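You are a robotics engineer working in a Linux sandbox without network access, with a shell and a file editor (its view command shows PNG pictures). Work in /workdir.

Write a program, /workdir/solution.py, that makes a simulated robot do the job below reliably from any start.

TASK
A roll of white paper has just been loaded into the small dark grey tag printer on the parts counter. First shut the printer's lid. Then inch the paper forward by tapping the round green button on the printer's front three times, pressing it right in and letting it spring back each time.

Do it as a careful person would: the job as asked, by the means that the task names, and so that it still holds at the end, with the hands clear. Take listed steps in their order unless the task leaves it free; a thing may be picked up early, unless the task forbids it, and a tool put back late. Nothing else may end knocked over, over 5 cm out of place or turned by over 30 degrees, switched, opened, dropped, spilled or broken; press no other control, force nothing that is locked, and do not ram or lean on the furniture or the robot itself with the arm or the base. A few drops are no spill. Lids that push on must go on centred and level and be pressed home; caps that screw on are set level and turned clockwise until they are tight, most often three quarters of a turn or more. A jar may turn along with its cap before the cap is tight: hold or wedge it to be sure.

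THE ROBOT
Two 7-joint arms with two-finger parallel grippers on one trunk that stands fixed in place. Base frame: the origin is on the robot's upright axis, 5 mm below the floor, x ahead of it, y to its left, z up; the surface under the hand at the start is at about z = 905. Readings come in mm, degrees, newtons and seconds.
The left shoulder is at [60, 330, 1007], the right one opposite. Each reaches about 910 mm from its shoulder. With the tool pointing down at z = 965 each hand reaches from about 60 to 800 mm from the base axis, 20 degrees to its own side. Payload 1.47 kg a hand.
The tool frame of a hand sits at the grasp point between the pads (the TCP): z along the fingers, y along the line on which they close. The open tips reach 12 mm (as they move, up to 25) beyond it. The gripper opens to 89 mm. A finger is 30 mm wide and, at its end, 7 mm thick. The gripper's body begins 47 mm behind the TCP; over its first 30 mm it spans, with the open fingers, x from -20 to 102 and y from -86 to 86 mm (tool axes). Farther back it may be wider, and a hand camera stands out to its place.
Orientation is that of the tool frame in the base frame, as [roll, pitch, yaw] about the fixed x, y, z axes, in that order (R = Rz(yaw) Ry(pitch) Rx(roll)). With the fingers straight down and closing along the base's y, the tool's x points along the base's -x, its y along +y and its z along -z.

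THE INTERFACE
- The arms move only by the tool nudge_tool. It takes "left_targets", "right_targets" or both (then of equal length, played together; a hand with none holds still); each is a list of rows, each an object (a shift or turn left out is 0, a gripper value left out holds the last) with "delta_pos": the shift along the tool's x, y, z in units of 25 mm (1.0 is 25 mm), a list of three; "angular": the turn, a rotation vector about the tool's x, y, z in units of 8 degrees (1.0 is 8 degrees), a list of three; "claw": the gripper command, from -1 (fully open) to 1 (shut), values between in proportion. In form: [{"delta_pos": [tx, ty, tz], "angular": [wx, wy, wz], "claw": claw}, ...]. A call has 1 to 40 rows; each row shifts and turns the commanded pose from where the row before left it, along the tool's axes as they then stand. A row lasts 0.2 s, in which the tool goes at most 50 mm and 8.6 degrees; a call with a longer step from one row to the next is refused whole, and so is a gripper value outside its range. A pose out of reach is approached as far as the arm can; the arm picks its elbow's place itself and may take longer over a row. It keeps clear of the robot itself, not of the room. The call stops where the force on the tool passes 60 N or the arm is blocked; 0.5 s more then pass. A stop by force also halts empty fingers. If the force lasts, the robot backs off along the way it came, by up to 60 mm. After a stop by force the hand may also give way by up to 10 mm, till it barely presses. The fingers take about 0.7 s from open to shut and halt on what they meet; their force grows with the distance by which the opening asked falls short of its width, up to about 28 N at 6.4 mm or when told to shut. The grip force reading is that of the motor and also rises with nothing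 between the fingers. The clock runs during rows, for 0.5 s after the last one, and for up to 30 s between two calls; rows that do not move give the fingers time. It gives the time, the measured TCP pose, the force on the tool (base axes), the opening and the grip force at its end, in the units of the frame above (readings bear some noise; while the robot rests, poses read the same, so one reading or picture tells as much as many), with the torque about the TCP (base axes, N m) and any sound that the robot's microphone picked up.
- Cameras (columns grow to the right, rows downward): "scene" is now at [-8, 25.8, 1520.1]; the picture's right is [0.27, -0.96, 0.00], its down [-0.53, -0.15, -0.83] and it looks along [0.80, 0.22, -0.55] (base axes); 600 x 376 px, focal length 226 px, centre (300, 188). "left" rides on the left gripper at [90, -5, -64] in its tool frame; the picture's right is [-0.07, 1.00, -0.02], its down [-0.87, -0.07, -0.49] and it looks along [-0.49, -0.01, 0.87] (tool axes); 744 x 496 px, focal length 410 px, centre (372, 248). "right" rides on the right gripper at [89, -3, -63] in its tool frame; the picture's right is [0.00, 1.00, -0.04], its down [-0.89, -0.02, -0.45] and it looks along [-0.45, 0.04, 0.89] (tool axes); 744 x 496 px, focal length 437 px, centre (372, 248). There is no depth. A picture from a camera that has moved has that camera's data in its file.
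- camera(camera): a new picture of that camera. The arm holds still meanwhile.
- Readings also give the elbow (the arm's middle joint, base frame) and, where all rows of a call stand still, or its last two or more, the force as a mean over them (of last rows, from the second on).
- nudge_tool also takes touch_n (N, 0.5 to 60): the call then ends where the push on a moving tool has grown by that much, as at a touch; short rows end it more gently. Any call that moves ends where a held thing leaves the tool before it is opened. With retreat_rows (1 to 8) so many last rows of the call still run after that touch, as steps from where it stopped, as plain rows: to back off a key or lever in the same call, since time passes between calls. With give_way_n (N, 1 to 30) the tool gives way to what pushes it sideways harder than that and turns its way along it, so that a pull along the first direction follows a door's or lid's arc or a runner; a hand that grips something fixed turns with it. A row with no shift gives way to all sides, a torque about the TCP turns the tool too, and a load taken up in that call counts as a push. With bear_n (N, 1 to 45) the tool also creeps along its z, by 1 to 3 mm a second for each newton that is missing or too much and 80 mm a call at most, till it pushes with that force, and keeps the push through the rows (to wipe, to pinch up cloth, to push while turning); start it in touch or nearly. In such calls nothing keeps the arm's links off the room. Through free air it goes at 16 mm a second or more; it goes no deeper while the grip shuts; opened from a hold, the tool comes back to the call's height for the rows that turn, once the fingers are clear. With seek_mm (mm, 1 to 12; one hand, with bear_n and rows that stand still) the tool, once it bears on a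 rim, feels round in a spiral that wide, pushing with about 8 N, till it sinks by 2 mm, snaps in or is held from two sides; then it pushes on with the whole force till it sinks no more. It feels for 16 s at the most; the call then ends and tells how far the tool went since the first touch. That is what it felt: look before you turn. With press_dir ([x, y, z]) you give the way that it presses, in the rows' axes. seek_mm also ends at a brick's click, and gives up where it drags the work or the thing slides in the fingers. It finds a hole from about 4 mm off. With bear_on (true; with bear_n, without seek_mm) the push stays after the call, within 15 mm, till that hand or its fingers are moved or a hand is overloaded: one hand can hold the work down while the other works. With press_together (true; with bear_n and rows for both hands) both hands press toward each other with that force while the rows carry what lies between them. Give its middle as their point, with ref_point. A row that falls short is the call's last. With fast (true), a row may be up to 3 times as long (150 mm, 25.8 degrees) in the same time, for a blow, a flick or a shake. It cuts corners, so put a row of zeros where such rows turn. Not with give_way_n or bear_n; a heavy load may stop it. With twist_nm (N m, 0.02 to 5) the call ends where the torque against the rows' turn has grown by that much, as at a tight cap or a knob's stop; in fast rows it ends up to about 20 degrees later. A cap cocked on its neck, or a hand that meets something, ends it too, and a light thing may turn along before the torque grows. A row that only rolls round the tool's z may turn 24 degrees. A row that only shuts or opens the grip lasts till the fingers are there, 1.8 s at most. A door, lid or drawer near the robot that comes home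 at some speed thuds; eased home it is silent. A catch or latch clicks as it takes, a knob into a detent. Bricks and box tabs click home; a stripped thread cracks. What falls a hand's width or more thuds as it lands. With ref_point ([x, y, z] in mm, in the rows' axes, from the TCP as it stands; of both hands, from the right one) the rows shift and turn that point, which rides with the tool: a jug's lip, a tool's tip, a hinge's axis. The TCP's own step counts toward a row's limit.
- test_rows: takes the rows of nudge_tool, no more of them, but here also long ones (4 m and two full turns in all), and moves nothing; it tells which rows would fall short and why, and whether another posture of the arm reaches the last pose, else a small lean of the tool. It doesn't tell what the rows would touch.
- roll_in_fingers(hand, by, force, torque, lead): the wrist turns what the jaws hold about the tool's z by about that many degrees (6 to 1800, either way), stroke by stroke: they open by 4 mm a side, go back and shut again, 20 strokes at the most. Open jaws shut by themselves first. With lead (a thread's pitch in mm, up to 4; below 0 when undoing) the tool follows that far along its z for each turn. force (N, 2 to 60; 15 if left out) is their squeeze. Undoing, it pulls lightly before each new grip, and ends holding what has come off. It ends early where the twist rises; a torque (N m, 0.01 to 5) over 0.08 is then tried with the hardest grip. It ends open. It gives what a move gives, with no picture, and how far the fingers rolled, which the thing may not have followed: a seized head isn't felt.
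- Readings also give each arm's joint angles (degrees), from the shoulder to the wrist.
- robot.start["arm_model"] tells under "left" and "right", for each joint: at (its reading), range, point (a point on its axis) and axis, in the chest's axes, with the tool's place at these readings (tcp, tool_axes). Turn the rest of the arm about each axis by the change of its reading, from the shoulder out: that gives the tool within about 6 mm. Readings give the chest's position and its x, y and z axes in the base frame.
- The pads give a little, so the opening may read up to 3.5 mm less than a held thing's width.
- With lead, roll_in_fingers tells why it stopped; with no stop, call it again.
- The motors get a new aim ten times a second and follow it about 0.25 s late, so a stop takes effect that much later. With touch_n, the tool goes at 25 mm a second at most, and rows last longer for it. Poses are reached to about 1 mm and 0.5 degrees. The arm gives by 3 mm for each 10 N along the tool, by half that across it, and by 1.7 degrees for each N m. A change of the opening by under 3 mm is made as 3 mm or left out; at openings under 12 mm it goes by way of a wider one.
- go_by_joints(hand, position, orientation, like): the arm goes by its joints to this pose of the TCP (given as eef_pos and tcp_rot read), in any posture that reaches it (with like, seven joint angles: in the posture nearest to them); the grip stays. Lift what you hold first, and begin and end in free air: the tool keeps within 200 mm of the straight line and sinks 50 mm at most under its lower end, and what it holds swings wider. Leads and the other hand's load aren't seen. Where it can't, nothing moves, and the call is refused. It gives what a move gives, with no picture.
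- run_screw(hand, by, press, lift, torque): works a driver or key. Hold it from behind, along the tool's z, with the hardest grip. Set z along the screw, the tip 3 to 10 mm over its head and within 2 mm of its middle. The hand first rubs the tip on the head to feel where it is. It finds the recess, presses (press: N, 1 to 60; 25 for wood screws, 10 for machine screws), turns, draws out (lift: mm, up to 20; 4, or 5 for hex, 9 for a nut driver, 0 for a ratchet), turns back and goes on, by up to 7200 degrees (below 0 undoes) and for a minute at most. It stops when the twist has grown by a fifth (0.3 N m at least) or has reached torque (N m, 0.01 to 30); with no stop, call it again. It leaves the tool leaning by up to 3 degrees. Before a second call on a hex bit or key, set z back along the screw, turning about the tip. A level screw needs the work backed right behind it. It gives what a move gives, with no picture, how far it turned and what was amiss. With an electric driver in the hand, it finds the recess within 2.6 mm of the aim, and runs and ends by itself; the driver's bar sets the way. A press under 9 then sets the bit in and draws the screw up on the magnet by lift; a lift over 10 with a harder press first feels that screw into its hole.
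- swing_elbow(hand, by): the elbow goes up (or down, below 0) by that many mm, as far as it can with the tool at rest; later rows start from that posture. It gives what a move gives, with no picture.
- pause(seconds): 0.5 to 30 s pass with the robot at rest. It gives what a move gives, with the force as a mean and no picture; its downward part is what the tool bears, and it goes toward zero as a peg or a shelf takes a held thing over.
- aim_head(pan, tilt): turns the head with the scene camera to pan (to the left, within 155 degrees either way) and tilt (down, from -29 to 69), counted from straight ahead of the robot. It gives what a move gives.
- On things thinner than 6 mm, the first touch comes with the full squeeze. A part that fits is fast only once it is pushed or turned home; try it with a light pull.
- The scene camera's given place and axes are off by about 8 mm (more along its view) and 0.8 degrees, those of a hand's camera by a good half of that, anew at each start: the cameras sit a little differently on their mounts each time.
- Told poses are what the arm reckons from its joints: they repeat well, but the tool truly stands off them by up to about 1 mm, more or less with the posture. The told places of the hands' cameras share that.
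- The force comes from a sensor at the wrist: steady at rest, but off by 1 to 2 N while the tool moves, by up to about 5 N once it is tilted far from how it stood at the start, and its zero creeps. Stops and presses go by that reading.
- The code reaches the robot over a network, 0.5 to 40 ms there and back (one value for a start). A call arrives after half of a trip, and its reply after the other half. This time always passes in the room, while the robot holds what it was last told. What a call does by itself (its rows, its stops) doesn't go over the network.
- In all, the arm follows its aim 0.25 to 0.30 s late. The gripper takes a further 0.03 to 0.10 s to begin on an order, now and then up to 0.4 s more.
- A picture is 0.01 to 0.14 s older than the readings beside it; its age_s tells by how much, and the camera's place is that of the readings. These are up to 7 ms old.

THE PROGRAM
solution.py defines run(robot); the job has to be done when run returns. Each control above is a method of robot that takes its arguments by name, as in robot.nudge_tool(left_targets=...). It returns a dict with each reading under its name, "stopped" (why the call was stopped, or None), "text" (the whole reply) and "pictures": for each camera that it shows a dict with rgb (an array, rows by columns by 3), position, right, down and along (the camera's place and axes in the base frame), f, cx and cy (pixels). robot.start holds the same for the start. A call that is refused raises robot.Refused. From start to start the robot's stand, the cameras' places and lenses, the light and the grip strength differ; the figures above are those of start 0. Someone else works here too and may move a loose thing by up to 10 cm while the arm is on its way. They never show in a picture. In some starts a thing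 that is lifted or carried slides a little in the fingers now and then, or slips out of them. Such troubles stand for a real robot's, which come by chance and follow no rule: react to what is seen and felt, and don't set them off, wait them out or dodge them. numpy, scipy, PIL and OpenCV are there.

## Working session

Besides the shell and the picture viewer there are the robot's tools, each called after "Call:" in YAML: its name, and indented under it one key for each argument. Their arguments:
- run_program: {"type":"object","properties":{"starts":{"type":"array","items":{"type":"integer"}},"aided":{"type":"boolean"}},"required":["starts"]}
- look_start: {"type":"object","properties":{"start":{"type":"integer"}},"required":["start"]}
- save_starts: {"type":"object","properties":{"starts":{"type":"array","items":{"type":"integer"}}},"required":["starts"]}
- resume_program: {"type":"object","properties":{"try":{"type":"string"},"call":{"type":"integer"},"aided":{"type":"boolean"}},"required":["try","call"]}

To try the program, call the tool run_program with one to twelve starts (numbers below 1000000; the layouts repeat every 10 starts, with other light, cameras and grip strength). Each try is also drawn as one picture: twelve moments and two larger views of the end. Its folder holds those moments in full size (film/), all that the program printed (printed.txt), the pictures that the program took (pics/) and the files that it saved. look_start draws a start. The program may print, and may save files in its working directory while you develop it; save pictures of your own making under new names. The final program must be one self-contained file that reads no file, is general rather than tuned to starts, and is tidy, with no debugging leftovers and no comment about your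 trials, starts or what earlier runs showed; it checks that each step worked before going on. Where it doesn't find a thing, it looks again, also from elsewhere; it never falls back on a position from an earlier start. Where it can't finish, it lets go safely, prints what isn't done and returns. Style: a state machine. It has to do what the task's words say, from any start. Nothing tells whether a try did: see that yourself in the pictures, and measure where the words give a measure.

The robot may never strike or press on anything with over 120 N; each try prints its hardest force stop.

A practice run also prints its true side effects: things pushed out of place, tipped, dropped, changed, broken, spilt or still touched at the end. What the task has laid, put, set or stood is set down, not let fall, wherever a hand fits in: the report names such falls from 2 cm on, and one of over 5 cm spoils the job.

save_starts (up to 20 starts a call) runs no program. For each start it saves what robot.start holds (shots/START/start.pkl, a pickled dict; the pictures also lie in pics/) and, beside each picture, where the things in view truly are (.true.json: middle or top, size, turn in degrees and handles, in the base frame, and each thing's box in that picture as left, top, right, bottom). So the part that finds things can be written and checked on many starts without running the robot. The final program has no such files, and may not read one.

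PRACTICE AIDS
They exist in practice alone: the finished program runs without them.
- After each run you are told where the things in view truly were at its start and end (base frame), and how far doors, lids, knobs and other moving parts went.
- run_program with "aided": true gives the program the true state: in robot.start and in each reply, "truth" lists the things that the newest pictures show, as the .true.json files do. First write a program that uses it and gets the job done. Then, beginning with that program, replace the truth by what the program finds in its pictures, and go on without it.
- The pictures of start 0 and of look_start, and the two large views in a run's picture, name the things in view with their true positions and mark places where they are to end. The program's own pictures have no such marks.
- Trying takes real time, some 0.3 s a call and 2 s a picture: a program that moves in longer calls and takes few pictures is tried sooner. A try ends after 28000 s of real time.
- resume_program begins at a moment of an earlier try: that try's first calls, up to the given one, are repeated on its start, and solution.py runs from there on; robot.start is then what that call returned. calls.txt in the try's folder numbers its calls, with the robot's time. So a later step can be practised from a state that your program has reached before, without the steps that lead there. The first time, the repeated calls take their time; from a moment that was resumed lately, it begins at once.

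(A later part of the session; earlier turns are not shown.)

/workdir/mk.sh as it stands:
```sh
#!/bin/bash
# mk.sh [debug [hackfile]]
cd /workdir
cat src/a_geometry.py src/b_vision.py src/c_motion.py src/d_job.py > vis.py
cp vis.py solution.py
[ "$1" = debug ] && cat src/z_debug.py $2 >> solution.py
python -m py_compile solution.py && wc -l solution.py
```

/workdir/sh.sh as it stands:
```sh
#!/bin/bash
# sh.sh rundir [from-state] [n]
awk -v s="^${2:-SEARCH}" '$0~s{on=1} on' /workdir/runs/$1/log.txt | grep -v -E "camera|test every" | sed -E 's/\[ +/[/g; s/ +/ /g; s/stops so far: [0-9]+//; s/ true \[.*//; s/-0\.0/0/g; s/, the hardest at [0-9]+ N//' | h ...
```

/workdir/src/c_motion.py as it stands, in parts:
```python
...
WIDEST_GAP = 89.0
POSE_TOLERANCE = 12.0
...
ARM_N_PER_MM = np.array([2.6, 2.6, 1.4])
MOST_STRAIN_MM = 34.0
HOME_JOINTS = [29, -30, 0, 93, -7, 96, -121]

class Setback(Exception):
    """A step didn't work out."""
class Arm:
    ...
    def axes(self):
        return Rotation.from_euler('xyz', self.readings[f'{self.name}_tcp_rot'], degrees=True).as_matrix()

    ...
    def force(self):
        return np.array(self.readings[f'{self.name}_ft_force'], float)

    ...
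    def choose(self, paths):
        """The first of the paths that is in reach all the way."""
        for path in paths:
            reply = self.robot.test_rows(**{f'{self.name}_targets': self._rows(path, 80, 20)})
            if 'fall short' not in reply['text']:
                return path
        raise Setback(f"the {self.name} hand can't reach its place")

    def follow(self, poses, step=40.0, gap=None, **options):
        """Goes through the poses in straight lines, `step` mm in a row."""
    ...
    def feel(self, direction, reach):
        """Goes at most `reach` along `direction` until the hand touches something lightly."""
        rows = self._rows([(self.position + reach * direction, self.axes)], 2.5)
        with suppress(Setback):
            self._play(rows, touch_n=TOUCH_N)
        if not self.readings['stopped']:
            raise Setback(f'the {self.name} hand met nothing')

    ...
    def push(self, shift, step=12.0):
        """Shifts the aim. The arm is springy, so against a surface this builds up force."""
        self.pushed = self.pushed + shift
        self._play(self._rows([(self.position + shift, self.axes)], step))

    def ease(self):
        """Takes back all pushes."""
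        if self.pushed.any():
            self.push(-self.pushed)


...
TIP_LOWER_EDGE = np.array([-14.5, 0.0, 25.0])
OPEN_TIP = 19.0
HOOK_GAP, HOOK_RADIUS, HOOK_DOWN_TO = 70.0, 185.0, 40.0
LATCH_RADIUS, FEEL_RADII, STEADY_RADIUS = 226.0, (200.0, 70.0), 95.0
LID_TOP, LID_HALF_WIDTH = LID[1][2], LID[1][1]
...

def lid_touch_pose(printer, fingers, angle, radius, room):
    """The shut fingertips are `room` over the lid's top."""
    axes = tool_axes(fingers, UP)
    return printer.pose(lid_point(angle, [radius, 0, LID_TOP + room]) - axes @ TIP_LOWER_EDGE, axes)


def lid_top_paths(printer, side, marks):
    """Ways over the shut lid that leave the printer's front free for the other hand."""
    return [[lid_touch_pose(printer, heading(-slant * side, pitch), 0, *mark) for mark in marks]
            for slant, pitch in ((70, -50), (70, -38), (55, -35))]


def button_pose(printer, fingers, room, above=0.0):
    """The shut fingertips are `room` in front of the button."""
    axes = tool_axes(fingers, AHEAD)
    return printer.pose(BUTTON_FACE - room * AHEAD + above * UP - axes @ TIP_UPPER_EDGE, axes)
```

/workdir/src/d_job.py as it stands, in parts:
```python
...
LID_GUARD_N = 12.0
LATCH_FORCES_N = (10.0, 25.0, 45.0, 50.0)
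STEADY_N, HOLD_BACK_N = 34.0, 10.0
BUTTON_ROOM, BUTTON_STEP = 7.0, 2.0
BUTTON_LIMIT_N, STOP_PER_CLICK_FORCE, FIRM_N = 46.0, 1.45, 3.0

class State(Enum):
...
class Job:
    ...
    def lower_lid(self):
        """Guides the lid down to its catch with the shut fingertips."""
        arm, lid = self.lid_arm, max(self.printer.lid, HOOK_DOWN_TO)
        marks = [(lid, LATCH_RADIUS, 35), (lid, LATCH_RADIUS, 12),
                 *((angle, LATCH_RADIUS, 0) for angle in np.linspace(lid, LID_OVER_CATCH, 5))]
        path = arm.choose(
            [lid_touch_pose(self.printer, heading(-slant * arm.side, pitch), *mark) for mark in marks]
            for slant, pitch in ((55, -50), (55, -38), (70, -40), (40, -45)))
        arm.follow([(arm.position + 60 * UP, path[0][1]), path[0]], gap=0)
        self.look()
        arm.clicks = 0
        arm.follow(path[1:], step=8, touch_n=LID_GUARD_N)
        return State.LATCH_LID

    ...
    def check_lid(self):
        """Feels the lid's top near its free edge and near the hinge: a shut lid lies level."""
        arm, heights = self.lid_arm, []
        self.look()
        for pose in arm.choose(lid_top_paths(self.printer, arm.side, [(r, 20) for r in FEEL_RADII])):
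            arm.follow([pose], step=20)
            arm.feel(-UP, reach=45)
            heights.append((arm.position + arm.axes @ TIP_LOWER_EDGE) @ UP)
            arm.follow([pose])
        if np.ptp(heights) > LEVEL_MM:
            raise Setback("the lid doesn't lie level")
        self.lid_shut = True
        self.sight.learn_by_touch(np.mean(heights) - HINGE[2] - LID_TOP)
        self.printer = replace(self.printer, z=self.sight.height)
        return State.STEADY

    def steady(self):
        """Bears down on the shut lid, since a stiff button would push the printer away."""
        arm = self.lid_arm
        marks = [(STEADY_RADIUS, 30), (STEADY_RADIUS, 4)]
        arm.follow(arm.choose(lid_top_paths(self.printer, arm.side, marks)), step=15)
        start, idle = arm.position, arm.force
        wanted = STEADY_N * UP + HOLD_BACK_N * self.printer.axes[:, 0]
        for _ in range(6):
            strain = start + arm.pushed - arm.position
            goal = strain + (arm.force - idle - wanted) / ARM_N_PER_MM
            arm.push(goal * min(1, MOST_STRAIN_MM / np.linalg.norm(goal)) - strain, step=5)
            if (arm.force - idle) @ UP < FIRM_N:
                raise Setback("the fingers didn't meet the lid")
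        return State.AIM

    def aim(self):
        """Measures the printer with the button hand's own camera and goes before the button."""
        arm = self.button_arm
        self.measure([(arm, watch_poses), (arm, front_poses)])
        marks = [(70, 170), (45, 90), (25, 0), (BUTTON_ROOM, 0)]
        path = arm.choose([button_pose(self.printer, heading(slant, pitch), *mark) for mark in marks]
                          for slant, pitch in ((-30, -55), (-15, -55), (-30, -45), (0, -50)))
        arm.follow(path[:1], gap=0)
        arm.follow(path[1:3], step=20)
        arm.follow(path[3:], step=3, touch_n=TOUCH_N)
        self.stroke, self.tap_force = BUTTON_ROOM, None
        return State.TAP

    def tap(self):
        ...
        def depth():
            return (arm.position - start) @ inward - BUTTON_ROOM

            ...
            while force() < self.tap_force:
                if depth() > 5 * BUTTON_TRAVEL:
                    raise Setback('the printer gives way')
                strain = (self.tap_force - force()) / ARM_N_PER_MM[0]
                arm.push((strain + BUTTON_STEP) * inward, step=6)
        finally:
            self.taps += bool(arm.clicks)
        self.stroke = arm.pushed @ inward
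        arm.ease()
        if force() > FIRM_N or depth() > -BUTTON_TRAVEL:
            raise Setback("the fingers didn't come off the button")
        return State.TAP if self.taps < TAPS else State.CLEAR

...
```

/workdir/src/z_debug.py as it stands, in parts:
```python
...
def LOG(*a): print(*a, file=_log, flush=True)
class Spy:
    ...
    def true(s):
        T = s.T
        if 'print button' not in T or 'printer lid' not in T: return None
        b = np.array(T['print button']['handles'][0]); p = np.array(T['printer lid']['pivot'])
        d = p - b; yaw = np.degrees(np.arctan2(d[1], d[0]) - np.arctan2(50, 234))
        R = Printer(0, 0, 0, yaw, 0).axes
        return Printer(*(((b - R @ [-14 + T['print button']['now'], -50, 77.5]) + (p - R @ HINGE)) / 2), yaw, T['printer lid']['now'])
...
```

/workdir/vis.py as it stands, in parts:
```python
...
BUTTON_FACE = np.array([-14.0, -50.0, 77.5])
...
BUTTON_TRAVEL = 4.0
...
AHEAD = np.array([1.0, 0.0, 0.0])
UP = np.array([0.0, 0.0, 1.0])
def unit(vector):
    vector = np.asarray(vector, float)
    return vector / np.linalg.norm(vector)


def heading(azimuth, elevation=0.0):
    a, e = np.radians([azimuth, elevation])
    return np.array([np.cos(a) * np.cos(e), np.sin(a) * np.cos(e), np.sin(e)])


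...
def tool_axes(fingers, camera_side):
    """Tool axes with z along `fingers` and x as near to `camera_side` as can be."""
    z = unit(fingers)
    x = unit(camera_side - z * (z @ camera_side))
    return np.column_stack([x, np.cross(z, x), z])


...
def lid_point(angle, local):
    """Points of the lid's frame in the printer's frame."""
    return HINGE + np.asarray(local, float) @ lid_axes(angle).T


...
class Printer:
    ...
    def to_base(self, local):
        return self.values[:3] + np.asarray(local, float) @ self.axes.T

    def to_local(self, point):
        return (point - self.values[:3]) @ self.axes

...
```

```bash
cd /workdir && python - <<'EOF'
p='src/c_motion.py'; s=open(p).read()
s=s.replace("MOST_STRAIN_MM = 34.0\n","")
s=s.replace('''    def ease(self):''','''    def bear(self, force, most_strain):
        """Builds up a lasting force on what the hand is about to touch; tells the force reached."""
        start, idle = self.position, self.force
        for _ in range(5):
            strain = start + self.pushed - self.position
            goal = strain + (force - (idle - self.force)) / ARM_N_PER_MM
            self.push(goal * min(1, most_strain / np.linalg.norm(goal)) - strain, step=5)
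            if np.linalg.norm(self.position - start) > POSE_TOLERANCE:
                raise Setback(f'the {self.name} hand finds no support')

    def ease(self):''').replace("; tells the force reached.",".")
s=s.replace('''def lid_touch_pose(printer, fingers, angle, radius, room):''','''def lid_touch_pose(printer, fingers, angle, radius, room, leftward=0.0):''')
s=s.replace("[radius, 0, LID_TOP + room]","[radius, leftward, LID_TOP + room]")
s=s.replace("LATCH_RADIUS, FEEL_RADII, STEADY_RADIUS = 226.0, (200.0, 70.0), 95.0","LATCH_RADIUS, FEEL_RADII = 226.0, (200.0, 70.0)\nSTEADY_RADIUS, STEADY_LEFTWARD = 90.0, -30.0")
open(p,'w').write(s)

p='src/d_job.py'; s=open(p).read()
old=s[s.index("    def steady("):s.index("    def aim(")]
new='''    def steady(self):
        """Bears down on the shut lid, since a stiff button would push the printer away."""
        arm = self.lid_arm
        marks = [(STEADY_RADIUS, room, STEADY_LEFTWARD) for room in (25, 4)]
        path = arm.choose(lid_top_paths(self.printer, arm.side, marks))
        for strain in STEADY_STRAINS_MM:  # An arm that is strained too much lets go.
            arm.follow(path, step=15)
            with suppress(Setback):
                arm.bear(self.printer.axes @ STEADY_FORCE_N, strain)
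                return State.AIM
        raise Setback("the printer can't be held")

'''
s=s.replace(old,new)
s=s.replace("STEADY_N, HOLD_BACK_N = 34.0, 10.0\n","STEADY_FORCE_N, STEADY_STRAINS_MM = (-10.0, 0.0, -34.0), (33.0, 28.0)\n")
s=s.replace("BUTTON_LIMIT_N, STOP_PER_CLICK_FORCE, FIRM_N = 46.0, 1.45, 3.0","BUTTON_LIMIT_N, STOP_PER_CLICK_FORCE, FIRM_N = 46.0, 1.4, 3.0\nTAP_DOWNWARD = 0.35")
s=s.replace("self.stroke, self.tap_force = BUTTON_ROOM, None","self.stroke, self.tap_force = [arm.position + BUTTON_ROOM * self.printer.axes[:, 0]], None")
old=s[s.index("        arm.clicks = 0\n        try:"):s.index("        arm.ease()\n        if force() > FIRM_N")]
new='''        def advance(distance):
            """Keeps the force straight in and a little down, where the printer resists best."""
            astray = idle - arm.force - force() * (inward - TAP_DOWNWARD * UP)
            arm.push(distance * inward - astray / ARM_N_PER_MM, step=6)

        arm.clicks = 0
        try:
            for mark in self.stroke:
                arm.push(mark - start - arm.pushed, step=6)
            while not arm.clicks:
                if STOP_PER_CLICK_FORCE * force() > BUTTON_LIMIT_N or depth() > 3 * BUTTON_TRAVEL:
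                    raise Setback("the button didn't click")
                advance(BUTTON_STEP)
            if self.tap_force is None:
                self.tap_force = min(STOP_PER_CLICK_FORCE * force() + FIRM_N, BUTTON_LIMIT_N)
            while force() < self.tap_force - FIRM_N / 2:
                if depth() > 5 * BUTTON_TRAVEL:
                    raise Setback('the printer gives way')
                advance(BUTTON_STEP + (self.tap_force - force()) / ARM_N_PER_MM[0])
        finally:
            self.taps += bool(arm.clicks)
        self.stroke = [arm.position - (BUTTON_TRAVEL + BUTTON_STEP) * inward, start + arm.pushed]
'''
s=s.replace(old,new)
open(p,'w').write(s)
EOF
cat > src/h_stiff.py <<'EOF'

def HACK(job, spy):
    """Pretends that the button clicks only at 29 N."""
    arm = job.button_arm; take = arm._take; state = {}
    def _take(reply):
        before = arm.clicks
        take(reply)
        if job.printer is not None and job.stroke is not None:
            arm.clicks = before + int(-arm.force @ job.printer.axes[:, 0] > 29)
            if 'b' not in state: state['b'] = spy.true()
            LOG('      slid', state['b'].to_local(spy.true().to_base(BUTTON_FACE)) - BUTTON_FACE)
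    arm._take = _take
EOF
./mk.sh debug src/h_stiff.py
```

```text
958 solution.py
```

Call:
run_program:
  starts: [101,102]
  aided: true

```text
start 101: the program ran to its end; ended at 239 s after 168 calls; force stops 0; side effects: none; picture: runs/023_start101/film.png
truly, at the start (base frame, mm): printer lid middle [779.0, 66.0, 1121.0], turned to 88.5 degrees (shut 0.0, open 95.0); print button middle [554.0, 10.0, 968.0], slid to -0.0 (shut 0.0, open 4.0); delivered oil filter middle [341.0, -100.0, 946.0], turned -45.0 degrees; delivered brake pads box middle [343.0, 75.0, 929.0], turned -87.0 degrees
truly, at the end (base frame, mm): printer lid middle [701.0, 78.0, 1009.0], turned to -0.0 degrees (shut 0.0, open 95.0); print button middle [594.0, 10.0, 968.0], slid to -0.0 (shut 0.0, open 4.0); delivered brake pads box middle [343.0, 75.0, 929.0], turned -87.0 degrees; delivered oil filter middle [341.0, -100.0, 946.0], turned -45.0 degrees; tag printer middle [644.0, 68.0, 946.0], turned -81.0 degrees; tag printer's cord middle [782.0, -1.0, 907.0]; scale pan middle [614.0, -310.0, 948.0], slid to -0.0 (shut 0.0, open 3.0); long M14 bolt middle [807.0, -149.0, 940.0], turned 110.0 degrees; core scale middle [614.0, -310.0, 916.0], turned -130.0 degrees
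truly, parts that move: printer lid turns from 0 (shut) to 95 (open) degrees: 88.5 at the start, -0 to 88.5 on the way, -0 at the end; print button slides from 0 (shut) to 4 (open) mm: -0 at the start, -0 to 4 on the way, -0 at the end; scale pan slides from 0 (shut) to 3 (open) mm: -0 at the start, -0 to -0 on the way, -0 at the end
cal [ 0.9 -1.2 -1.6  0.1 -0.1]
cal [-1.3 -1.1  0.9  0.3  0. ]
TAP: the printer gives way
cal [-2.5  0.9  0.8  0.2  0. ]
cal [-0.5 -1.3  0.8  0.1  0. ]
TAP: the printer gives way
cal [-1.3 -0.3  0.8  0.4  0. ]
cal [ 0.1 -1.6  0.8  0.3  0. ]
Done: the lid is shut and the button was tapped 3 times.

start 102: the program ran to its end; ended at 385 s after 266 calls; force stops 0; side effects: printer was pushed out of place; picture: runs/023_start102/film.png
truly, at the start (base frame, mm): printer lid middle [875.0, 195.0, 1124.0], turned to 95.0 degrees (shut 0.0, open 95.0); print button middle [762.0, -22.0, 972.0], slid to -0.0 (shut 0.0, open 4.0)
truly, at the end (base frame, mm): printer lid middle [832.0, 139.0, 1013.0], turned to -0.0 degrees (shut 0.0, open 95.0); print button middle [813.0, 13.0, 972.0], slid to -0.0 (shut 0.0, open 4.0); oil filter middle [727.0, -183.0, 950.0], turned 97.0 degrees; delivered brake pads box middle [548.0, -98.0, 933.0], turned -63.0 degrees; tag printer middle [802.0, 90.0, 950.0], turned -32.0 degrees; delivered oil filter middle [770.0, -316.0, 950.0], turned -55.0 degrees; scale pan middle [1033.0, -166.0, 952.0], slid to -0.0 (shut 0.0, open 3.0); tag printer's cord middle [936.0, 141.0, 912.0]; core scale middle [1033.0, -166.0, 920.0], turned -54.0 degrees
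truly, parts that move: printer lid turns from 0 (shut) to 95 (open) degrees: 95 at the start, -0 to 95 on the way, -0 at the end; print button slides from 0 (shut) to 4 (open) mm: -0 at the start, -0 to 4 on the way, -0 at the end; scale pan slides from 0 (shut) to 3 (open) mm: -0 at the start, -0 to -0 on the way, -0 at the end
cal [ 2.6 -1.4 -6.8 -0.4 -0.6]
cal [0.2 1.  0.3 0.3 0. ]
TAP: the printer gives way
cal [-1.5 -1.1  0.2  0.   0. ]
cal [-0.4  0.4  0.2  0.3  0. ]
TAP: the button didn't click
cal [-0.6 -1.2  0.1  0.   0. ]
cal [ 1.   1.6  0.1  0.  -0. ]
TAP: the button didn't click
cal [-1.5 -1.3 -0.   0.  -0. ]
cal [ 0.2  1.2 -0.   0.3  0. ]
TAP: the printer gives way
cal [-1.8 -1.2 -0.1 -0.1 -0. ]
cal [-0.1  1.2 -0.1 -0.  -0. ]
Done: the lid is shut and the button was tapped 3 times.
```

```bash
cd /workdir && cat > tp.sh <<'EOF'
#!/bin/bash
./sh.sh $1 TAP 400 200 | sed -E 's/J \[[^]]*\]//; s/ lid 0//; s/ nu r [0-9.]+//' | awk '/^[A-Z]/{st=$1; print; next} /slid/{s=$0; next} st=="TAP"{print $0 s}' | head -${2:-40}
EOF
chmod +x tp.sh; ./tp.sh 023_start101 30; ./tp.sh 023_start102 30
```

```text
TAP
 tcp [-40.1 -46.7 92.6] F [0.2 -0.1 0.6] Fo [11 -2 28]  btn 0
 tcp [-39.4 -46.7 92.9] F [-2.3 -0.8 2.1] Fo [11 -2 28]  btn 0 slid [0. 0. 0.]
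 tcp [-39.2 -46.6 92.9] F [-6.6 -2.2 3. ] Fo [12 -2 28]  btn 0 slid [0. 0. 0.]
 tcp [-38.8 -46.6 92.9] F [-9.5 -3.1 2.5] Fo [12 -2 28]  btn 0.4 slid [0. 0. 0.]
 tcp [-38.1 -46.6 92.8] F [-12.6 -3.5 5.1] Fo [12 -2 28]  btn 0.9 slid [0.3 -0.1 0. ]
 tcp [-37.3 -46. 92.8] F [-15.4 -3.4 5.7] Fo [13 -3 28]  btn 1.5 slid [0.1 -0.1 0. ]
 tcp [-36.7 -46.1 92.8] F [-17.4 -2.8 5.8] Fo [13 -2 28]  btn 1.9 slid [0.3 -0.3 0. ]
 tcp [-36.4 -46.1 93.2] F [-21. -3.1 7.4] Fo [13 -2 28]  btn 2.6 heard: click slid [0.1 -0.3 0. ]
 tcp [-35.9 -46.1 93.2] F [-23.1 -2.7 7.4] Fo [13 -3 28]  btn 3.0 slid [0.3 -0.4 0. ]
 tcp [-35.2 -46.1 93.1] F [-26.3 -3.3 9. ] Fo [14 -3 28]  btn 3.7 slid [0.1 -0.4 0. ]
 tcp [-34.7 -46.1 93.1] F [-29.7 -3.4 10.8] Fo [14 -3 28]  btn 4.0 slid [0.2 -0.5 0. ]
 tcp [-34.1 -46.3 93.1] F [-39. -4.7 12.3] Fo [16 -2 27]  btn 4.0 slid [0.1 -0.5 0. ]
 tcp [-34.7 -46. 93. ] F [-32.2 -0.2 10.5] Fo [15 1 29]  btn 4.0 slid [2.9 0.3 0. ]
 tcp [-34.4 -45.7 92.8] F [-36.5 -1.7 13.5] Fo [17 1 27]  btn 4.0 slid [9.9 0.1 0. ]
RECOVER
SEARCH
SURVEY
STEADY
AIM
TAP
 tcp [-39.4 -46.6 92. ] F [-0.3 -0.3 0.8] Fo [10 -2 29]  btn 0 slid [15.7 -0.5 0. ]
 tcp [-39.2 -46.6 92. ] F [-3.5 -1.5 2.6] Fo [10 -1 28]  btn 0 slid [15.7 -0.5 0. ]
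 tcp [-38.8 -46.5 92.1] F [-7.3 -2.7 2.2] Fo [10 -2 28]  btn 0.1 slid [15.7 -0.5 0. ]
 tcp [-38. -46.7 92. ] F [-10.3 -2.8 3.7] Fo [10 -2 28]  btn 0.7 slid [15.6 -0.5 0. ]
 tcp [-37.7 -46.7 92. ] F [-13.2 -2.6 5.1] Fo [11 -2 28]  btn 1.2 slid [15.3 -0.5 0. ]
 tcp [-37.1 -46.5 92. ] F [-16.2 -3. 6.6] Fo [11 -2 28]  btn 1.8 slid [15.6 -0.6 0. ]
 tcp [-36.3 -47.6 92.1] F [-19. -2.8 6.2] Fo [11 -2 28]  btn 2.3 heard: click slid [15.9 -0.8 0. ]
 tcp [-35.8 -47.4 92. ] F [-22.5 -2.9 8.1] Fo [12 -2 28]  btn 3.0 slid [15.5 0.2 0. ]
 tcp [-35.1 -47.5 92. ] F [-24.6 -2.6 8.5] Fo [12 -2 28]  btn 3.4 slid [15.7 -0. 0. ]
TAP
 tcp [-38.7 -44.8 91.9] F [-0.9 0.9 -0.1] Fo [7 -1 28]  btn 0.7
 tcp [-35.8 -43.2 91.8] F [-1. 1.2 -0.4] Fo [7 -1 27]  btn 3.1 heard: click slid [0. -0. 0.]
 tcp [-34.9 -43.6 91.5] F [-3. 1.8 -0.1] Fo [7 -1 27]  btn 4.0 slid [-0.5 -0.3 0. ]
 tcp [-34.7 -43.6 91.5] F [-6.1 1.7 1. ] Fo [7 -1 28]  btn 4.0 slid [-0.2 -0.6 0. ]
 tcp [-34.5 -43.5 91.5] F [-11.3 3.5 1.8] Fo [7 -1 28]  btn 4.0 slid [-0.2 -0.6 0. ]
 tcp [-34.4 -43.6 91.6] F [-16.8 5.3 3.5] Fo [8 -2 27]  btn 4.0 slid [-0.2 -0.6 0. ]
 tcp [-34.4 -43.6 91.5] F [-20.6 5.8 5.6] Fo [7 -2 27]  btn 4.0 slid [-0.2 -0.6 0. ]
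 tcp [-34.4 -43.5 91.5] F [-23. 4. 6.6] Fo [8 -2 27]  btn 4.0 slid [-0.2 -0.6 0. ]
 tcp [-34.3 -43.4 91.6] F [-28.1 5.6 7.4] Fo [8 -2 27]  btn 4.0 slid [-0.2 -0.6 0. ]
 tcp [-34.3 -43.4 91.5] F [-30.7 4.3 9.1] Fo [8 -2 27]  btn 4.0 slid [-0.2 -0.6 0. ]
 tcp [-34.7 -40.1 84.9] F [-17.9 -0.9 1.8] Fo [3 6 29]  btn 4.0 slid [-0.2 -0.6 0. ]
 tcp [-33.6 -37.9 80.7] F [-19.8 -0.1 0.5] Fo [4 4 28]  btn 4.0 slid [12.3 -1.9 0. ]
RECOVER
SEARCH
SURVEY
STEADY
AIM
TAP
 tcp [-38.4 -43.7 90.9] F [-0.3 1. -0.5] Fo [6 2 26]  btn 0.7 slid [23.4 -3.5 0. ]
 tcp [-36.9 -43. 91.3] F [-0.7 1. 0. ] Fo [6 2 25]  btn 2.0 slid [23.8 -3.8 0. ]
 tcp [-35. -42.5 91.2] F [-0.4 0.8 -0.4] Fo [6 2 26]  btn 3.8 heard: click slid [23.9 -4.1 0. ]
 tcp [-34.7 -43. 91.1] F [-4.7 2.5 0.4] Fo [6 2 25]  btn 4.0 slid [23.8 -4.5 0. ]
 tcp [-34.5 -43. 91.1] F [-8.8 3.7 0.9] Fo [6 1 25]  btn 4.0 slid [23.7 -4.5 0. ]
 tcp [-34.4 -43. 91.1] F [-14.2 4.5 2.3] Fo [7 1 25]  btn 4.0 slid [23.7 -4.5 0. ]
 tcp [-34.3 -42.9 91.1] F [-20.6 6.7 4.9] Fo [7 1 25]  btn 4.0 slid [23.7 -4.5 0. ]
 tcp [-33.8 -43.1 91.2] F [-23.1 5.3 5.8] Fo [7 1 25]  btn 4.0 slid [23.7 -4.5 0. ]
 tcp [-33.8 -44. 88.9] F [-20. 1.6 4.5] Fo [6 2 25]  btn 4.0 slid [23.7 -4.5 0. ]
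 tcp [-33.9 -43.1 87.3] F [-20. 0.7 3.9] Fo [5 3 25]  btn 4.0 slid [25.1 -4.6 0. ]
 tcp [-34.1 -43.1 85.3] F [-18.1 -0.5 3.8] Fo [4 3 25]  btn 4.0 slid [26.9 -5.6 0. ]
```

```bash
cd /workdir && python - <<'EOF'
p='src/c_motion.py'; s=open(p).read()
s=s.replace('''angle, radius, room, leftward=0.0):''','''angle, radius, room):''').replace("[radius, leftward, LID_TOP + room]","[radius, 0, LID_TOP + room]")
s=s.replace("STEADY_RADIUS, STEADY_LEFTWARD = 90.0, -30.0","BRACE_LEFTWARD, BRACE_DEPTH = -30.0, 18.0")
s=s.replace("OPEN_TIP = 19.0\n","").replace("HOOK_GAP, HOOK_RADIUS, HOOK_DOWN_TO = 70.0, 185.0, 40.0","OPEN_LOWER_EDGE = np.array([-14.5, 0.0, 12.0])\nHOOK_GAP, HOOK_TIP, HOOK_RADIUS, HOOK_DOWN_TO = 70.0, 19.0, 185.0, 40.0").replace("OPEN_TIP","HOOK_TIP")
old=s[s.index("def lid_top_paths("):s.index("def button_pose(")]
new='''def brace_pose(printer, fingers, above, behind):
    """One open finger is `above` the shut lid, the other hangs `behind` its back edge."""
    camera_side, across, _ = tool_axes(fingers, UP).T
    backward = across * np.sign(across @ AHEAD)
    roll = np.arcsin(BRACE_DEPTH / WIDEST_GAP / (camera_side @ UP))
    axes = tool_axes(fingers, np.cos(roll) * camera_side + np.sin(roll) * backward)
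    rear_tip = axes @ (OPEN_LOWER_EDGE + [0, WIDEST_GAP / 2 * (across @ backward), 0])
    contact = rear_tip + fingers * BRACE_DEPTH / (fingers @ UP)
    return printer.pose(lid_point(0, [-behind, BRACE_LEFTWARD, LID_TOP + above]) - contact, axes)


'''
s=s.replace(old,new)
open(p,'w').write(s)

p='src/d_job.py'; s=open(p).read()
old=s[s.index("        for pose in arm.choose(lid_top_paths"):s.index("            arm.follow([pose], step=20)")]
s=s.replace(old,'''        path = arm.choose([lid_touch_pose(self.printer, fingers, 0, radius, 20) for radius in FEEL_RADII]
                          for fingers in onto_lid(arm.side))
        for pose in path:
''')
old=s[s.index("    def steady("):s.index("        for strain in STEADY_STRAINS_MM")]
s=s.replace(old,'''    def steady(self):
        """Holds the printer down and from behind, since a stiff button would push it away."""
        arm = self.lid_arm
        marks = [(40, 12), (6, 12), (4, 2)]
        path = arm.choose([brace_pose(self.printer, fingers, *mark) for mark in marks]
                          for fingers in onto_lid(arm.side))
''')
s=s.replace("            arm.follow(path, step=15)\n","            arm.follow(path[:1], step=15, gap=WIDEST_GAP)\n            arm.follow(path[1:], step=5, touch_n=LID_GUARD_N)\n")
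s=s.replace("\nTAP_DOWNWARD = 0.35","")
s=s.replace('''"""Keeps the force straight in and a little down, where the printer resists best."""''','''"""Steers the force straight in, so that the fingertips don't slip off."""''')
s=s.replace("force() * (inward - TAP_DOWNWARD * UP)","force() * inward")
s=s.replace("astray / ARM_N_PER_MM, step=6","astray / ARM_N_PER_MM.min(), step=6")
s=s.replace("or depth() > 3 * BUTTON_TRAVEL:","or depth() > 3 * BUTTON_TRAVEL + force() / 3:")
s=s.replace("if depth() > 5 * BUTTON_TRAVEL:","if depth() > 35:")
open(p,'w').write(s)
p='src/c_motion.py'; s=open(p).read()
s=s.replace('''def lid_touch_pose(''','''def onto_lid(side):
    """Directions for the fingers that leave the printer's front free for the other hand."""
    return [heading(-slant * side, pitch) for slant, pitch in ((70, -50), (70, -38), (55, -35), (45, -28))]


def lid_touch_pose(''')
open(p,'w').write(s)
EOF
cat > tp.sh <<'EOF'
#!/bin/bash
./sh.sh $1 STEADY 400 200 | sed -E 's/J \[[^]]*\]//; s/ lid 0//; s/ nu ([rl]) [0-9.]+ tcp/\1/' | awk '/^[A-Z]/{st=$1; printf "\n%s", $0; next} (st=="TAP"||st=="STEADY"){printf (/slid/?"%s":"\n%s"), $0}' | head -${2:-40}; echo
EOF
./mk.sh debug src/h_stiff.py
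```

```text
971 solution.py
```

Call:
run_program:
  starts: [101,102]
  aided: true

```text
start 101: the program ran to its end; ended at 90 s after 53 calls; force stops 0; side effects: none; picture: runs/024_start101/film.png
truly, at the start (base frame, mm): printer lid middle [779.0, 66.0, 1121.0], turned to 88.5 degrees (shut 0.0, open 95.0); print button middle [554.0, 10.0, 968.0], slid to -0.0 (shut 0.0, open 4.0); delivered oil filter middle [341.0, -100.0, 946.0], turned -45.0 degrees; delivered brake pads box middle [343.0, 75.0, 929.0], turned -87.0 degrees
truly, at the end (base frame, mm): printer lid middle [669.0, 63.0, 1009.0], turned to -0.0 degrees (shut 0.0, open 95.0); print button middle [554.0, 10.0, 968.0], slid to -0.0 (shut 0.0, open 4.0); roll of tag paper middle [677.0, 64.0, 938.0], turned -88.0 degrees; tag printer middle [612.0, 62.0, 946.0], turned -88.0 degrees; tag printer's cord middle [760.0, -26.0, 907.0]; delivered oil filter middle [341.0, -100.0, 946.0], turned -45.0 degrees; long M14 bolt middle [807.0, -149.0, 940.0], turned 110.0 degrees; scale pan middle [614.0, -310.0, 948.0], slid to -0.0 (shut 0.0, open 3.0)
truly, parts that move: printer lid turns from 0 (shut) to 95 (open) degrees: 88.5 at the start, -0 to 88.5 on the way, -0 at the end; print button slides from 0 (shut) to 4 (open) mm: -0 at the start, -0 to -0 on the way, -0 at the end; scale pan slides from 0 (shut) to 3 (open) mm: -0 at the start, -0 to -0 on the way, -0 at the end
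cal [ 1.2 -1.3 -1.3  0.1 -0.2]
STEADY: the printer can't be held
The left hand may not be clear: the left hand fell short
The left hand may not be clear: the left hand fell short
The left hand may not be clear: the left hand fell short
The left hand may not be clear: the left hand fell short
The left hand may not be clear: the left hand fell short
The left hand may not be clear: the left hand fell short
The left hand may not be clear: the left hand fell short
Not done: 3 of the 3 taps on the button.

start 102: the program ran to its end; ended at 181 s after 148 calls; force stops 0; side effects: none; picture: runs/024_start102/film.png
truly, at the start (base frame, mm): printer lid middle [875.0, 195.0, 1124.0], turned to 95.0 degrees (shut 0.0, open 95.0); print button middle [762.0, -22.0, 972.0], slid to -0.0 (shut 0.0, open 4.0)
truly, at the end (base frame, mm): printer lid middle [797.0, 100.0, 1013.0], turned to -0.0 degrees (shut 0.0, open 95.0); print button middle [762.0, -22.0, 972.0], slid to -0.0 (shut 0.0, open 4.0); delivered brake pads box middle [548.0, -98.0, 933.0], turned -63.0 degrees; tag printer middle [761.0, 55.0, 950.0], turned -39.0 degrees; oil filter middle [727.0, -183.0, 950.0], turned 97.0 degrees
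truly, parts that move: printer lid turns from 0 (shut) to 95 (open) degrees: 95 at the start, -0 to 95 on the way, -0 at the end; print button slides from 0 (shut) to 4 (open) mm: -0 at the start, -0 to -0 on the way, -0 at the end; scale pan slides from 0 (shut) to 3 (open) mm: -0 at the start, -0 to -0 on the way, -0 at the end
cal [ 2.6 -1.4 -6.6 -0.4 -0.6]
STEADY: the left hand can't reach its place
cal [-1.9 -1.4  0.4  0.1  0. ]
STEADY: the left hand can't reach its place
cal [-1.6 -1.3  0.3  0.2  0. ]
STEADY: the left hand can't reach its place
cal [-1.4 -1.3  0.2  0.1 -0. ]
STEADY: the left hand can't reach its place
cal [-2.3 -1.   0.1  0.1 -0. ]
STEADY: the left hand can't reach its place
cal [-1.1 -1.4  0.1  0.1  0. ]
STEADY: the left hand can't reach its place
cal [-1.5 -1.4 -0.   0.1 -0. ]
STEADY: the left hand can't reach its place
Not done: 3 of the 3 taps on the button.
```

```bash
cd /workdir && ./tp.sh 024_start101 38; ./tp.sh 024_start102 44
```

```text
STEADY
l [207.4 -70.4 174.6] F [-0.1 0.1 0.2] Fo [0 0 0]  btn 0
l [197.9 -71.7 136.7] F [-0.4 0.1 -0.2] Fo [0 0 0]  btn 0
l [196. -71.9 125.6] F [8.6 -2.3 10.7] Fo [0 0 0]  btn 0
l [197.7 -72.3 118.7] F [13.2 -2.6 18.4] Fo [0 0 0]  btn 0
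l [198.9 -71.1 136.9] F [-0.1 0.1 0.1] Fo [0 0 0]  btn 0
l [207.4 -71.2 173.4] F [-0.1 0.3 0. ] Fo [0 0 0]  btn 0
l [197.4 -70.9 138. ] F [-0.1 0.4 0. ] Fo [0 0 0]  btn 0
l [196.1 -71.5 125.2] F [8.2 -2.5 9.2] Fo [0 0 0]  btn 0
RECOVER
RECOVER
RECOVER
RECOVER
RECOVER
RECOVER
RECOVER

STEADY
 test left hand would fall short: row 2, 3, 4 (row 2: the arm is stretched; short by 48.0 mm and 10.0 degrees; no clear posture reaches the last pose from here)
 test left hand would fall short: row 2, 3 (row 2: the arm is stretched; short by 17.0 mm and 3.0 degrees; another posture of the arm reaches the last pose)
 test left hand would fall short: row 2, 3, 4 (row 2: the arm is stretched; short by 22.0 mm and 6.0 degrees; no clear posture reaches the last pose from here)
 test left hand would fall short: row 3, 4, 5 (row 3: the arm is stretched; short by 21.0 mm and 7.0 degrees; no clear posture reaches the last pose from here)
RECOVER
SEARCH
SURVEY
STEADY
 test left hand would fall short: row 6, 7, 8 (row 6: the arm is stretched; short by 44.0 mm and 4.0 degrees; no clear posture reaches the last pose from here)
 test left hand would fall short: row 6 (row 6: the arm is stretched; short by 5.0 mm and 0.0 degrees; another posture of the arm reaches the last pose)
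 test left hand would fall short: row 6 (row 6: the arm is stretched; short by 12.0 mm and 1.0 degrees; another posture of the arm reaches the last pose)
 test left hand would fall short: row 6, 7 (row 6: the arm is stretched; short by 16.0 mm and 1.0 degrees; no clear posture reaches the last pose from here)
RECOVER
SEARCH
SURVEY
STEADY
 test left hand would fall short: row 6, 7, 8 (row 6: the arm is stretched; short by 42.0 mm and 3.0 degrees; no clear posture reaches the last pose from here)
 test left hand would fall short: row 6 (row 6: the arm is stretched; short by 5.0 mm and 0.0 degrees; another posture of the arm reaches the last pose)
 test left hand would fall short: row 6, 7 (row 6: the arm is stretched; short by 12.0 mm and 1.0 degrees; another posture of the arm reaches the last pose)
 test left hand would fall short: row 6, 7 (row 6: the arm is stretched; short by 16.0 mm and 1.0 degrees; no clear posture reaches the last pose from here)
RECOVER
SEARCH
SURVEY
STEADY
 test left hand would fall short: row 6, 7, 8 (row 6: the arm is stretched; short by 43.0 mm and 4.0 degrees; no clear posture reaches the last pose from here)
 test left hand would fall short: row 6 (row 6: the arm is stretched; short by 5.0 mm and 0.0 degrees; another posture of the arm reaches the last pose)
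 test left hand would fall short: row 6 (row 6: the arm is stretched; short by 12.0 mm and 1.0 degrees; another posture of the arm reaches the last pose)
 test left hand would fall short: row 6, 7 (row 6: the arm is stretched; short by 16.0 mm and 1.0 degrees; no clear posture reaches the last pose from here)
RECOVER
SEARCH
SURVEY
STEADY
 test left hand would fall short: row 6, 7, 8 (row 6: the arm is stretched; short by 43.0 mm and 3.0 degrees; no clear posture reaches the last pose from here)
 test left hand would fall short: row 6 (row 6: the arm is stretched; short by 5.0 mm and 0.0 degrees; another posture of the arm reaches the last pose)
 test left hand would fall short: row 6 (row 6: the arm is stretched; short by 11.0 mm and 0.0 degrees; another posture of the arm reaches the last pose)
 test left hand would fall short: row 6, 7 (row 6: the arm is stretched; short by 15.0 mm and 0.0 degrees; another posture of the arm reaches the last pose)
RECOVER
SEARCH
SURVEY
STEADY
 test left hand would fall short: row 6, 7, 8 (row 6: the arm is stretched; short by 42.0 mm and 3.0 degrees; no clear posture reaches the last pose from here)
 test left hand would fall short: row 6 (row 6: the arm is stretched; short by 6.0 mm and 0.0 degrees; another posture of the arm reaches the last pose)
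```

```bash
cd /workdir && ./sh.sh 024_start101 STEADY 14 330 | tail -6; python - <<'EOF'
p='src/c_motion.py'; s=open(p).read()
s=s.replace("BRACE_LEFTWARD, BRACE_DEPTH = -30.0, 18.0\n","")
s=s.replace("OPEN_LOWER_EDGE = np.array([-14.5, 0.0, 12.0])","PAD_LOWER_EDGE = np.array([-14.5, 0.0, 3.0])")
old=s[s.index("def brace_pose("):s.index("def button_pose(")]
new='''def brace_pose(printer, fingers, leftward, above):
    """The shut fingers slope down past the shut lid's back edge, a little behind it."""
    axes = tool_axes(fingers, UP)
    return printer.pose(lid_point(0, [-16, leftward, LID_TOP + above]) - axes @ PAD_LOWER_EDGE, axes)


'''
s=s.replace(old,new)
old=s[s.index("    def bear("):s.index("    def ease(")]
s=s.replace(old,'')
open(p,'w').write(s)

p='src/d_job.py'; s=open(p).read()
old=s[s.index("    def steady("):s.index("    def aim(")]
s=s.replace(old,'''    def steady(self):
        """Holds the printer by its back edge, since a stiff button would push it away."""
        arm = self.lid_arm
        fingers = heading(-60 * arm.side, -32)
        arm.follow(arm.choose([brace_pose(self.printer, fingers, leftward, above) for above in (45, 16)]
                              for leftward in (-40, 0, 40)), step=20)
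        onto_edge = -unit(self.printer.axes[:, 0] + UP)
        arm.feel(onto_edge, reach=35)
        arm.push(STEADY_MM * onto_edge, step=5)
        return State.AIM

''')
s=s.replace("STEADY_FORCE_N, STEADY_STRAINS_MM = (-10.0, 0.0, -34.0), (33.0, 28.0)","STEADY_MM = 10.0")
open(p,'w').write(s)
EOF
./mk.sh debug src/h_stiff.py
```

```text
 nu l 82.1 tcp [196.1 -71.5 125.2] F [8.2 -2.5 9.2] Fo [0 0 0] J [23, 46, -8, 55, 42, 57, -49] lid 0 btn 0
RECOVER
 nu l 83.4 tcp [198.2 -71.3 138.2] F [-0.5 0.5 -0.2] Fo [0 0 0] J [22, 48, -8, 50, 41, 61, -46] lid 0 btn 0
 nu l 85.1 tcp [183.1 -28.9 258.1] F [0. 0.2 0.2] Fo [1 0 0] J [15, 53, -7, 21, 38, 82, -35] lid 0 btn 0 left hand out of reach, approached as far as the arm can: row 6 (row 6: the arm is stretched; short by 8.0 mm and 0.0 degrees)
RECOVER
 nu l 86.3 tcp [174.2 -7.3 284.7] F [-0.1 0.4 -0.1] Fo [0 0 1] J [10, 48, 7, 25, 26, 82, -34] lid 0 btn 0 left hand out of reach, approached as far as the arm can: row 2 (row 2: the arm is stretched; short by 12.0 mm and 0.0 degrees)
952 solution.py
```

Call:
run_program:
  starts: [101,102]
  aided: true

```text
start 101: the program ran to its end; ended at 125 s after 79 calls; force stops 0; side effects: none; picture: runs/025_start101/film.png
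truly, at the start (base frame, mm): printer lid middle [779.0, 66.0, 1121.0], turned to 88.5 degrees (shut 0.0, open 95.0); print button middle [554.0, 10.0, 968.0], slid to -0.0 (shut 0.0, open 4.0); delivered oil filter middle [341.0, -100.0, 946.0], turned -45.0 degrees; delivered brake pads box middle [343.0, 75.0, 929.0], turned -87.0 degrees
truly, at the end (base frame, mm): printer lid middle [665.0, 64.0, 1009.0], turned to -0.0 degrees (shut 0.0, open 95.0); print button middle [551.0, 8.0, 968.0], slid to -0.0 (shut 0.0, open 4.0); delivered brake pads box middle [343.0, 75.0, 929.0], turned -87.0 degrees; delivered oil filter middle [341.0, -100.0, 946.0], turned -45.0 degrees; tag printer middle [607.0, 61.0, 946.0], turned -87.0 degrees; roll of tag paper middle [672.0, 65.0, 939.0], turned -87.0 degrees; tag printer's cord middle [759.0, -24.0, 907.0]; scale pan middle [614.0, -310.0, 948.0], slid to -0.0 (shut 0.0, open 3.0)
truly, parts that move: printer lid turns from 0 (shut) to 95 (open) degrees: 88.5 at the start, -0 to 88.5 on the way, -0 at the end; print button slides from 0 (shut) to 4 (open) mm: -0 at the start, -0 to 4 on the way, -0 at the end; scale pan slides from 0 (shut) to 3 (open) mm: -0 at the start, -0 to -0 on the way, -0 at the end
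cal [ 1.2 -1.5 -1.3  0.1 -0.1]
cal [-1.2 -1.3  0.9  0.   0. ]
Done: the lid is shut and the button was tapped 3 times.

start 102: the program ran to its end; ended at 223 s after 144 calls; force stops 0; side effects: printer print was not taken as far as it goes; picture: runs/025_start102/film.png
truly, at the start (base frame, mm): printer lid middle [875.0, 195.0, 1124.0], turned to 95.0 degrees (shut 0.0, open 95.0); print button middle [762.0, -22.0, 972.0], slid to -0.0 (shut 0.0, open 4.0)
truly, at the end (base frame, mm): printer lid middle [796.0, 102.0, 1013.0], turned to -0.0 degrees (shut 0.0, open 95.0); print button middle [759.0, -20.0, 972.0], slid to -0.0 (shut 0.0, open 4.0); delivered brake pads box middle [548.0, -98.0, 933.0], turned -63.0 degrees; oil filter middle [727.0, -183.0, 950.0], turned 97.0 degrees; tag printer middle [759.0, 58.0, 950.0], turned -40.0 degrees
truly, parts that move: printer lid turns from 0 (shut) to 95 (open) degrees: 95 at the start, -0 to 95 on the way, -0 at the end; print button slides from 0 (shut) to 4 (open) mm: -0 at the start, -0 to 4 on the way, -0 at the end; scale pan slides from 0 (shut) to 3 (open) mm: -0 at the start, -0 to -0 on the way, -0 at the end
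cal [ 2.6 -1.3 -6.8 -0.4 -0.6]
cal [0.3 0.8 0.4 0.  0. ]
TAP: the button didn't click
cal [-2.  -1.2  0.3 -0.  -0. ]
cal [-0.2  0.4  0.3  0.2 -0. ]
TAP: the button didn't click
cal [-2.2 -0.7  0.2 -0.1  0. ]
STEADY: the left hand fell short
The left hand may not be clear: the left hand fell short
The left hand may not be clear: the left hand fell short
The left hand may not be clear: the left hand fell short
The left hand may not be clear: the left hand fell short
The right hand may not be clear: the right hand fell short
The left hand may not be clear: the left hand fell short
Not done: 3 of the 3 taps on the button.
```

```bash
cd /workdir && ./tp.sh 025_start101 32 | cut -c1-130; ./tp.sh 025_start102 32 | cut -c1-130
```

```text
STEADY
l [239.3 -45.8 154.6] F [-0.2 0.5 0. ] Fo [0 0 1]  btn 0
l [226. -45.5 140.8] F [1.6 0.5 1.1] Fo [0 0 1]  btn 0 stopped in row 11 (left hand): the force on the tool changed by as much as 
l [224.6 -45.2 140.3] F [10.6 -2.2 6. ] Fo [0 0 1]  btn 0
AIM
TAP
r [-40.1 -46.5 92.1] F [0.2 -0.2 0.8] Fo [8 -2 6]  btn 0 slid [-0. 0. 0.]
r [-39.2 -46.5 92.2] F [-2.5 -0.3 0.7] Fo [9 -2 6]  btn 0 slid [-0. 0. 0.]
r [-39. -46.4 92.2] F [-7. -2.5 2. ] Fo [9 -2 6]  btn 0 slid [-0. 0. 0.]
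r [-38.5 -46.5 92.3] F [-9.5 -2.2 1.1] Fo [9 -2 6]  btn 0.4 slid [-0.2 0. 0. ]
r [-37.5 -46.4 92.3] F [-12. -1.3 0.2] Fo [9 -2 6]  btn 0.9 slid [-0.5 0. 0. ]
r [-37.4 -46.3 92.4] F [-13.8 -0.7 0.2] Fo [10 -2 6]  btn 1.2 slid [-0.1 -0.1 0. ]
r [-37.1 -46.2 92.5] F [-17.7 -2.3 2.2] Fo [10 -2 6]  btn 2.0 slid [0. -0.3 0. ]
r [-36.6 -46.4 92.6] F [-18.3 0.3 -0.5] Fo [10 -2 5]  btn 2.1 slid [-0. -0.3 0. ]
r [-36. -46.5 92.5] F [-21.4 -2.5 1.1] Fo [14 -2 5]  btn 2.7 heard: click slid [1.8 -0.3 0. ]
r [-35.7 -46.7 92.5] F [-22.6 -0.5 0.6] Fo [13 -2 5]  btn 2.9 slid [1.7 -0.3 0. ]
r [-35. -46.3 92.5] F [-23.8 -0.9 0.8] Fo [15 -2 5]  btn 3.1 slid [2.3 -0.4 0. ]
r [-35. -46.5 92.6] F [-24.3 0.6 -0.6] Fo [16 -2 5]  btn 3.3 slid [3.3 -0.4 0. ]
r [-34.7 -46.1 92.6] F [-27.6 -2. 2. ] Fo [18 -2 5]  btn 3.8 slid [4.6 -0.6 0. ]
r [-34.2 -46.1 92.6] F [-28.7 0.1 1. ] Fo [20 -2 5]  btn 4.0 slid [5.1 -0.7 0. ]
r [-34.1 -45.2 92.8] F [-30.8 -0.6 1.6] Fo [22 -2 5]  btn 4.0 slid [6.3 -1.7 0. ]
r [-34.4 -44.6 92.9] F [-36.1 -1.5 0.8] Fo [30 0 5]  btn 4.0 slid [11.7 -1.9 0. ]
r [-34.3 -44.5 93. ] F [-42.3 0.2 0.6] Fo [35 -1 4]  btn 4.0 slid [14.5 -2. 0. ]
r [-34. -44.4 93. ] F [-45. 0.7 1.3] Fo [39 -1 4]  btn 4.0 slid [15.8 -2. 0. ]
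r [-46. -43.6 90.6] F [0.6 -0.5 0.1] Fo [5 1 7]  btn 0 slid [0.3 -1.9 0. ]
TAP
r [-36.2 -44.1 91.7] F [-18.9 -3.7 1.2] Fo [11 0 6]  btn 2.2 slid [2.3 -0.3 0. ]
r [-33.9 -43. 92.3] F [-42.7 2.9 0.9] Fo [37 -1 4]  btn 4.0 heard: click slid [15.8 -3. 0. ]
r [-33.9 -42.7 92.4] F [-47.5 0.5 2.6] Fo [41 -1 4]  btn 4.0 slid [17.5 -3.2 0. ]
r [-46.8 -41.3 89.3] F [1.3 -0.6 0.7] Fo [7 1 8]  btn 0 slid [1.5 -2.9 0. ]
TAP


STEADY
l [238.2 -48.6 154.3] F [0.1 2.1 0.3] Fo [0 1 0]  btn 0
l [225.4 -47.7 140.2] F [2. 1.1 1.3] Fo [0 1 0]  btn 0 stopped in row 12 (left hand): the force on the tool changed by as much as 
l [224. -48. 139.4] F [8.5 -3.6 6. ] Fo [0 1 0]  btn 0
AIM
TAP
r [-38.2 -44.9 92.4] F [-0.5 1. -0.5] Fo [7 1 6]  btn 0.5 slid [0. -0. 0.]
r [-36.5 -43.6 92.4] F [-0.8 1.2 -0.1] Fo [7 2 6]  btn 2.6 heard: click slid [0.4 -0.6 0. ]
r [-34.6 -44.3 92.6] F [-1.8 1.5 -0.4] Fo [7 2 6]  btn 4.0 slid [0.1 -0. 0. ]
r [-34.5 -44.3 92.7] F [-6. 2.5 -0.4] Fo [7 1 6]  btn 4.0 slid [0.1 -0. 0. ]
r [-34.3 -44.3 92.8] F [-8.7 2.3 -0.1] Fo [7 1 6]  btn 4.0 slid [0.1 -0. 0. ]
r [-34.1 -44.3 92.8] F [-13.6 3.7 0.7] Fo [7 1 6]  btn 4.0 slid [0.1 -0. 0. ]
r [-34.2 -43.8 92.9] F [-15.3 1.7 -0.2] Fo [7 1 6]  btn 4.0 slid [0.1 -0. 0. ]
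r [-33.9 -43.5 93. ] F [-18.2 2.1 0.5] Fo [8 1 6]  btn 4.0 slid [0.7 -0.8 0. ]
r [-34.3 -43. 93.4] F [-18.4 0.8 -0.5] Fo [10 0 6]  btn 4.0 slid [2.8 -1.8 0. ]
r [-33.9 -42.8 93.6] F [-20. 2.1 -0.3] Fo [11 0 6]  btn 4.0 slid [4. -2. 0.]
r [-34.1 -43.1 93.7] F [-20.4 1.5 0.2] Fo [11 1 7]  btn 4.0 slid [5.4 -2.1 0. ]
r [-34.2 -42.3 93.6] F [-22.2 1.6 -0.1] Fo [12 1 7]  btn 4.0 slid [6.2 -2.9 0. ]
r [-34.1 -42.8 93.6] F [-19.8 0.1 -0.5] Fo [15 2 7]  btn 4.0 slid [9.6 -2.6 0. ]
r [-33.8 -42.9 93.7] F [-22.7 1.5 0.1] Fo [15 1 7]  btn 4.0 slid [9.6 -2.6 0. ]
r [-34. -42.3 93.8] F [-22.9 1.6 -0.4] Fo [16 1 7]  btn 4.0 slid [11.4 -3.6 0. ]
r [-33.9 -42.5 94. ] F [-24.3 1.7 -0.9] Fo [18 1 7]  btn 4.0 slid [13.1 -3.7 0. ]
r [-33.5 -42.8 94. ] F [-25.7 1.7 -0.7] Fo [19 1 8]  btn 4.0 slid [14.5 -3.8 0. ]
r [-33.6 -42. 94. ] F [-27.9 2.5 0.5] Fo [19 1 7]  btn 4.0 slid [14.9 -4.7 0. ]
r [-33.4 -42.4 93.9] F [-28.6 1.7 -0.3] Fo [20 1 8]  btn 4.0 slid [16.5 -4.8 0. ]
r [-33.5 -42.1 94. ] F [-27.9 1.8 0.1] Fo [21 1 8]  btn 4.0 slid [18.4 -5.8 0. ]
RECOVER
SEARCH
SURVEY
STEADY
l [237.6 -42.2 154. ] F [-0.4 2. 0.4] Fo [0 1 0]  btn 0
```

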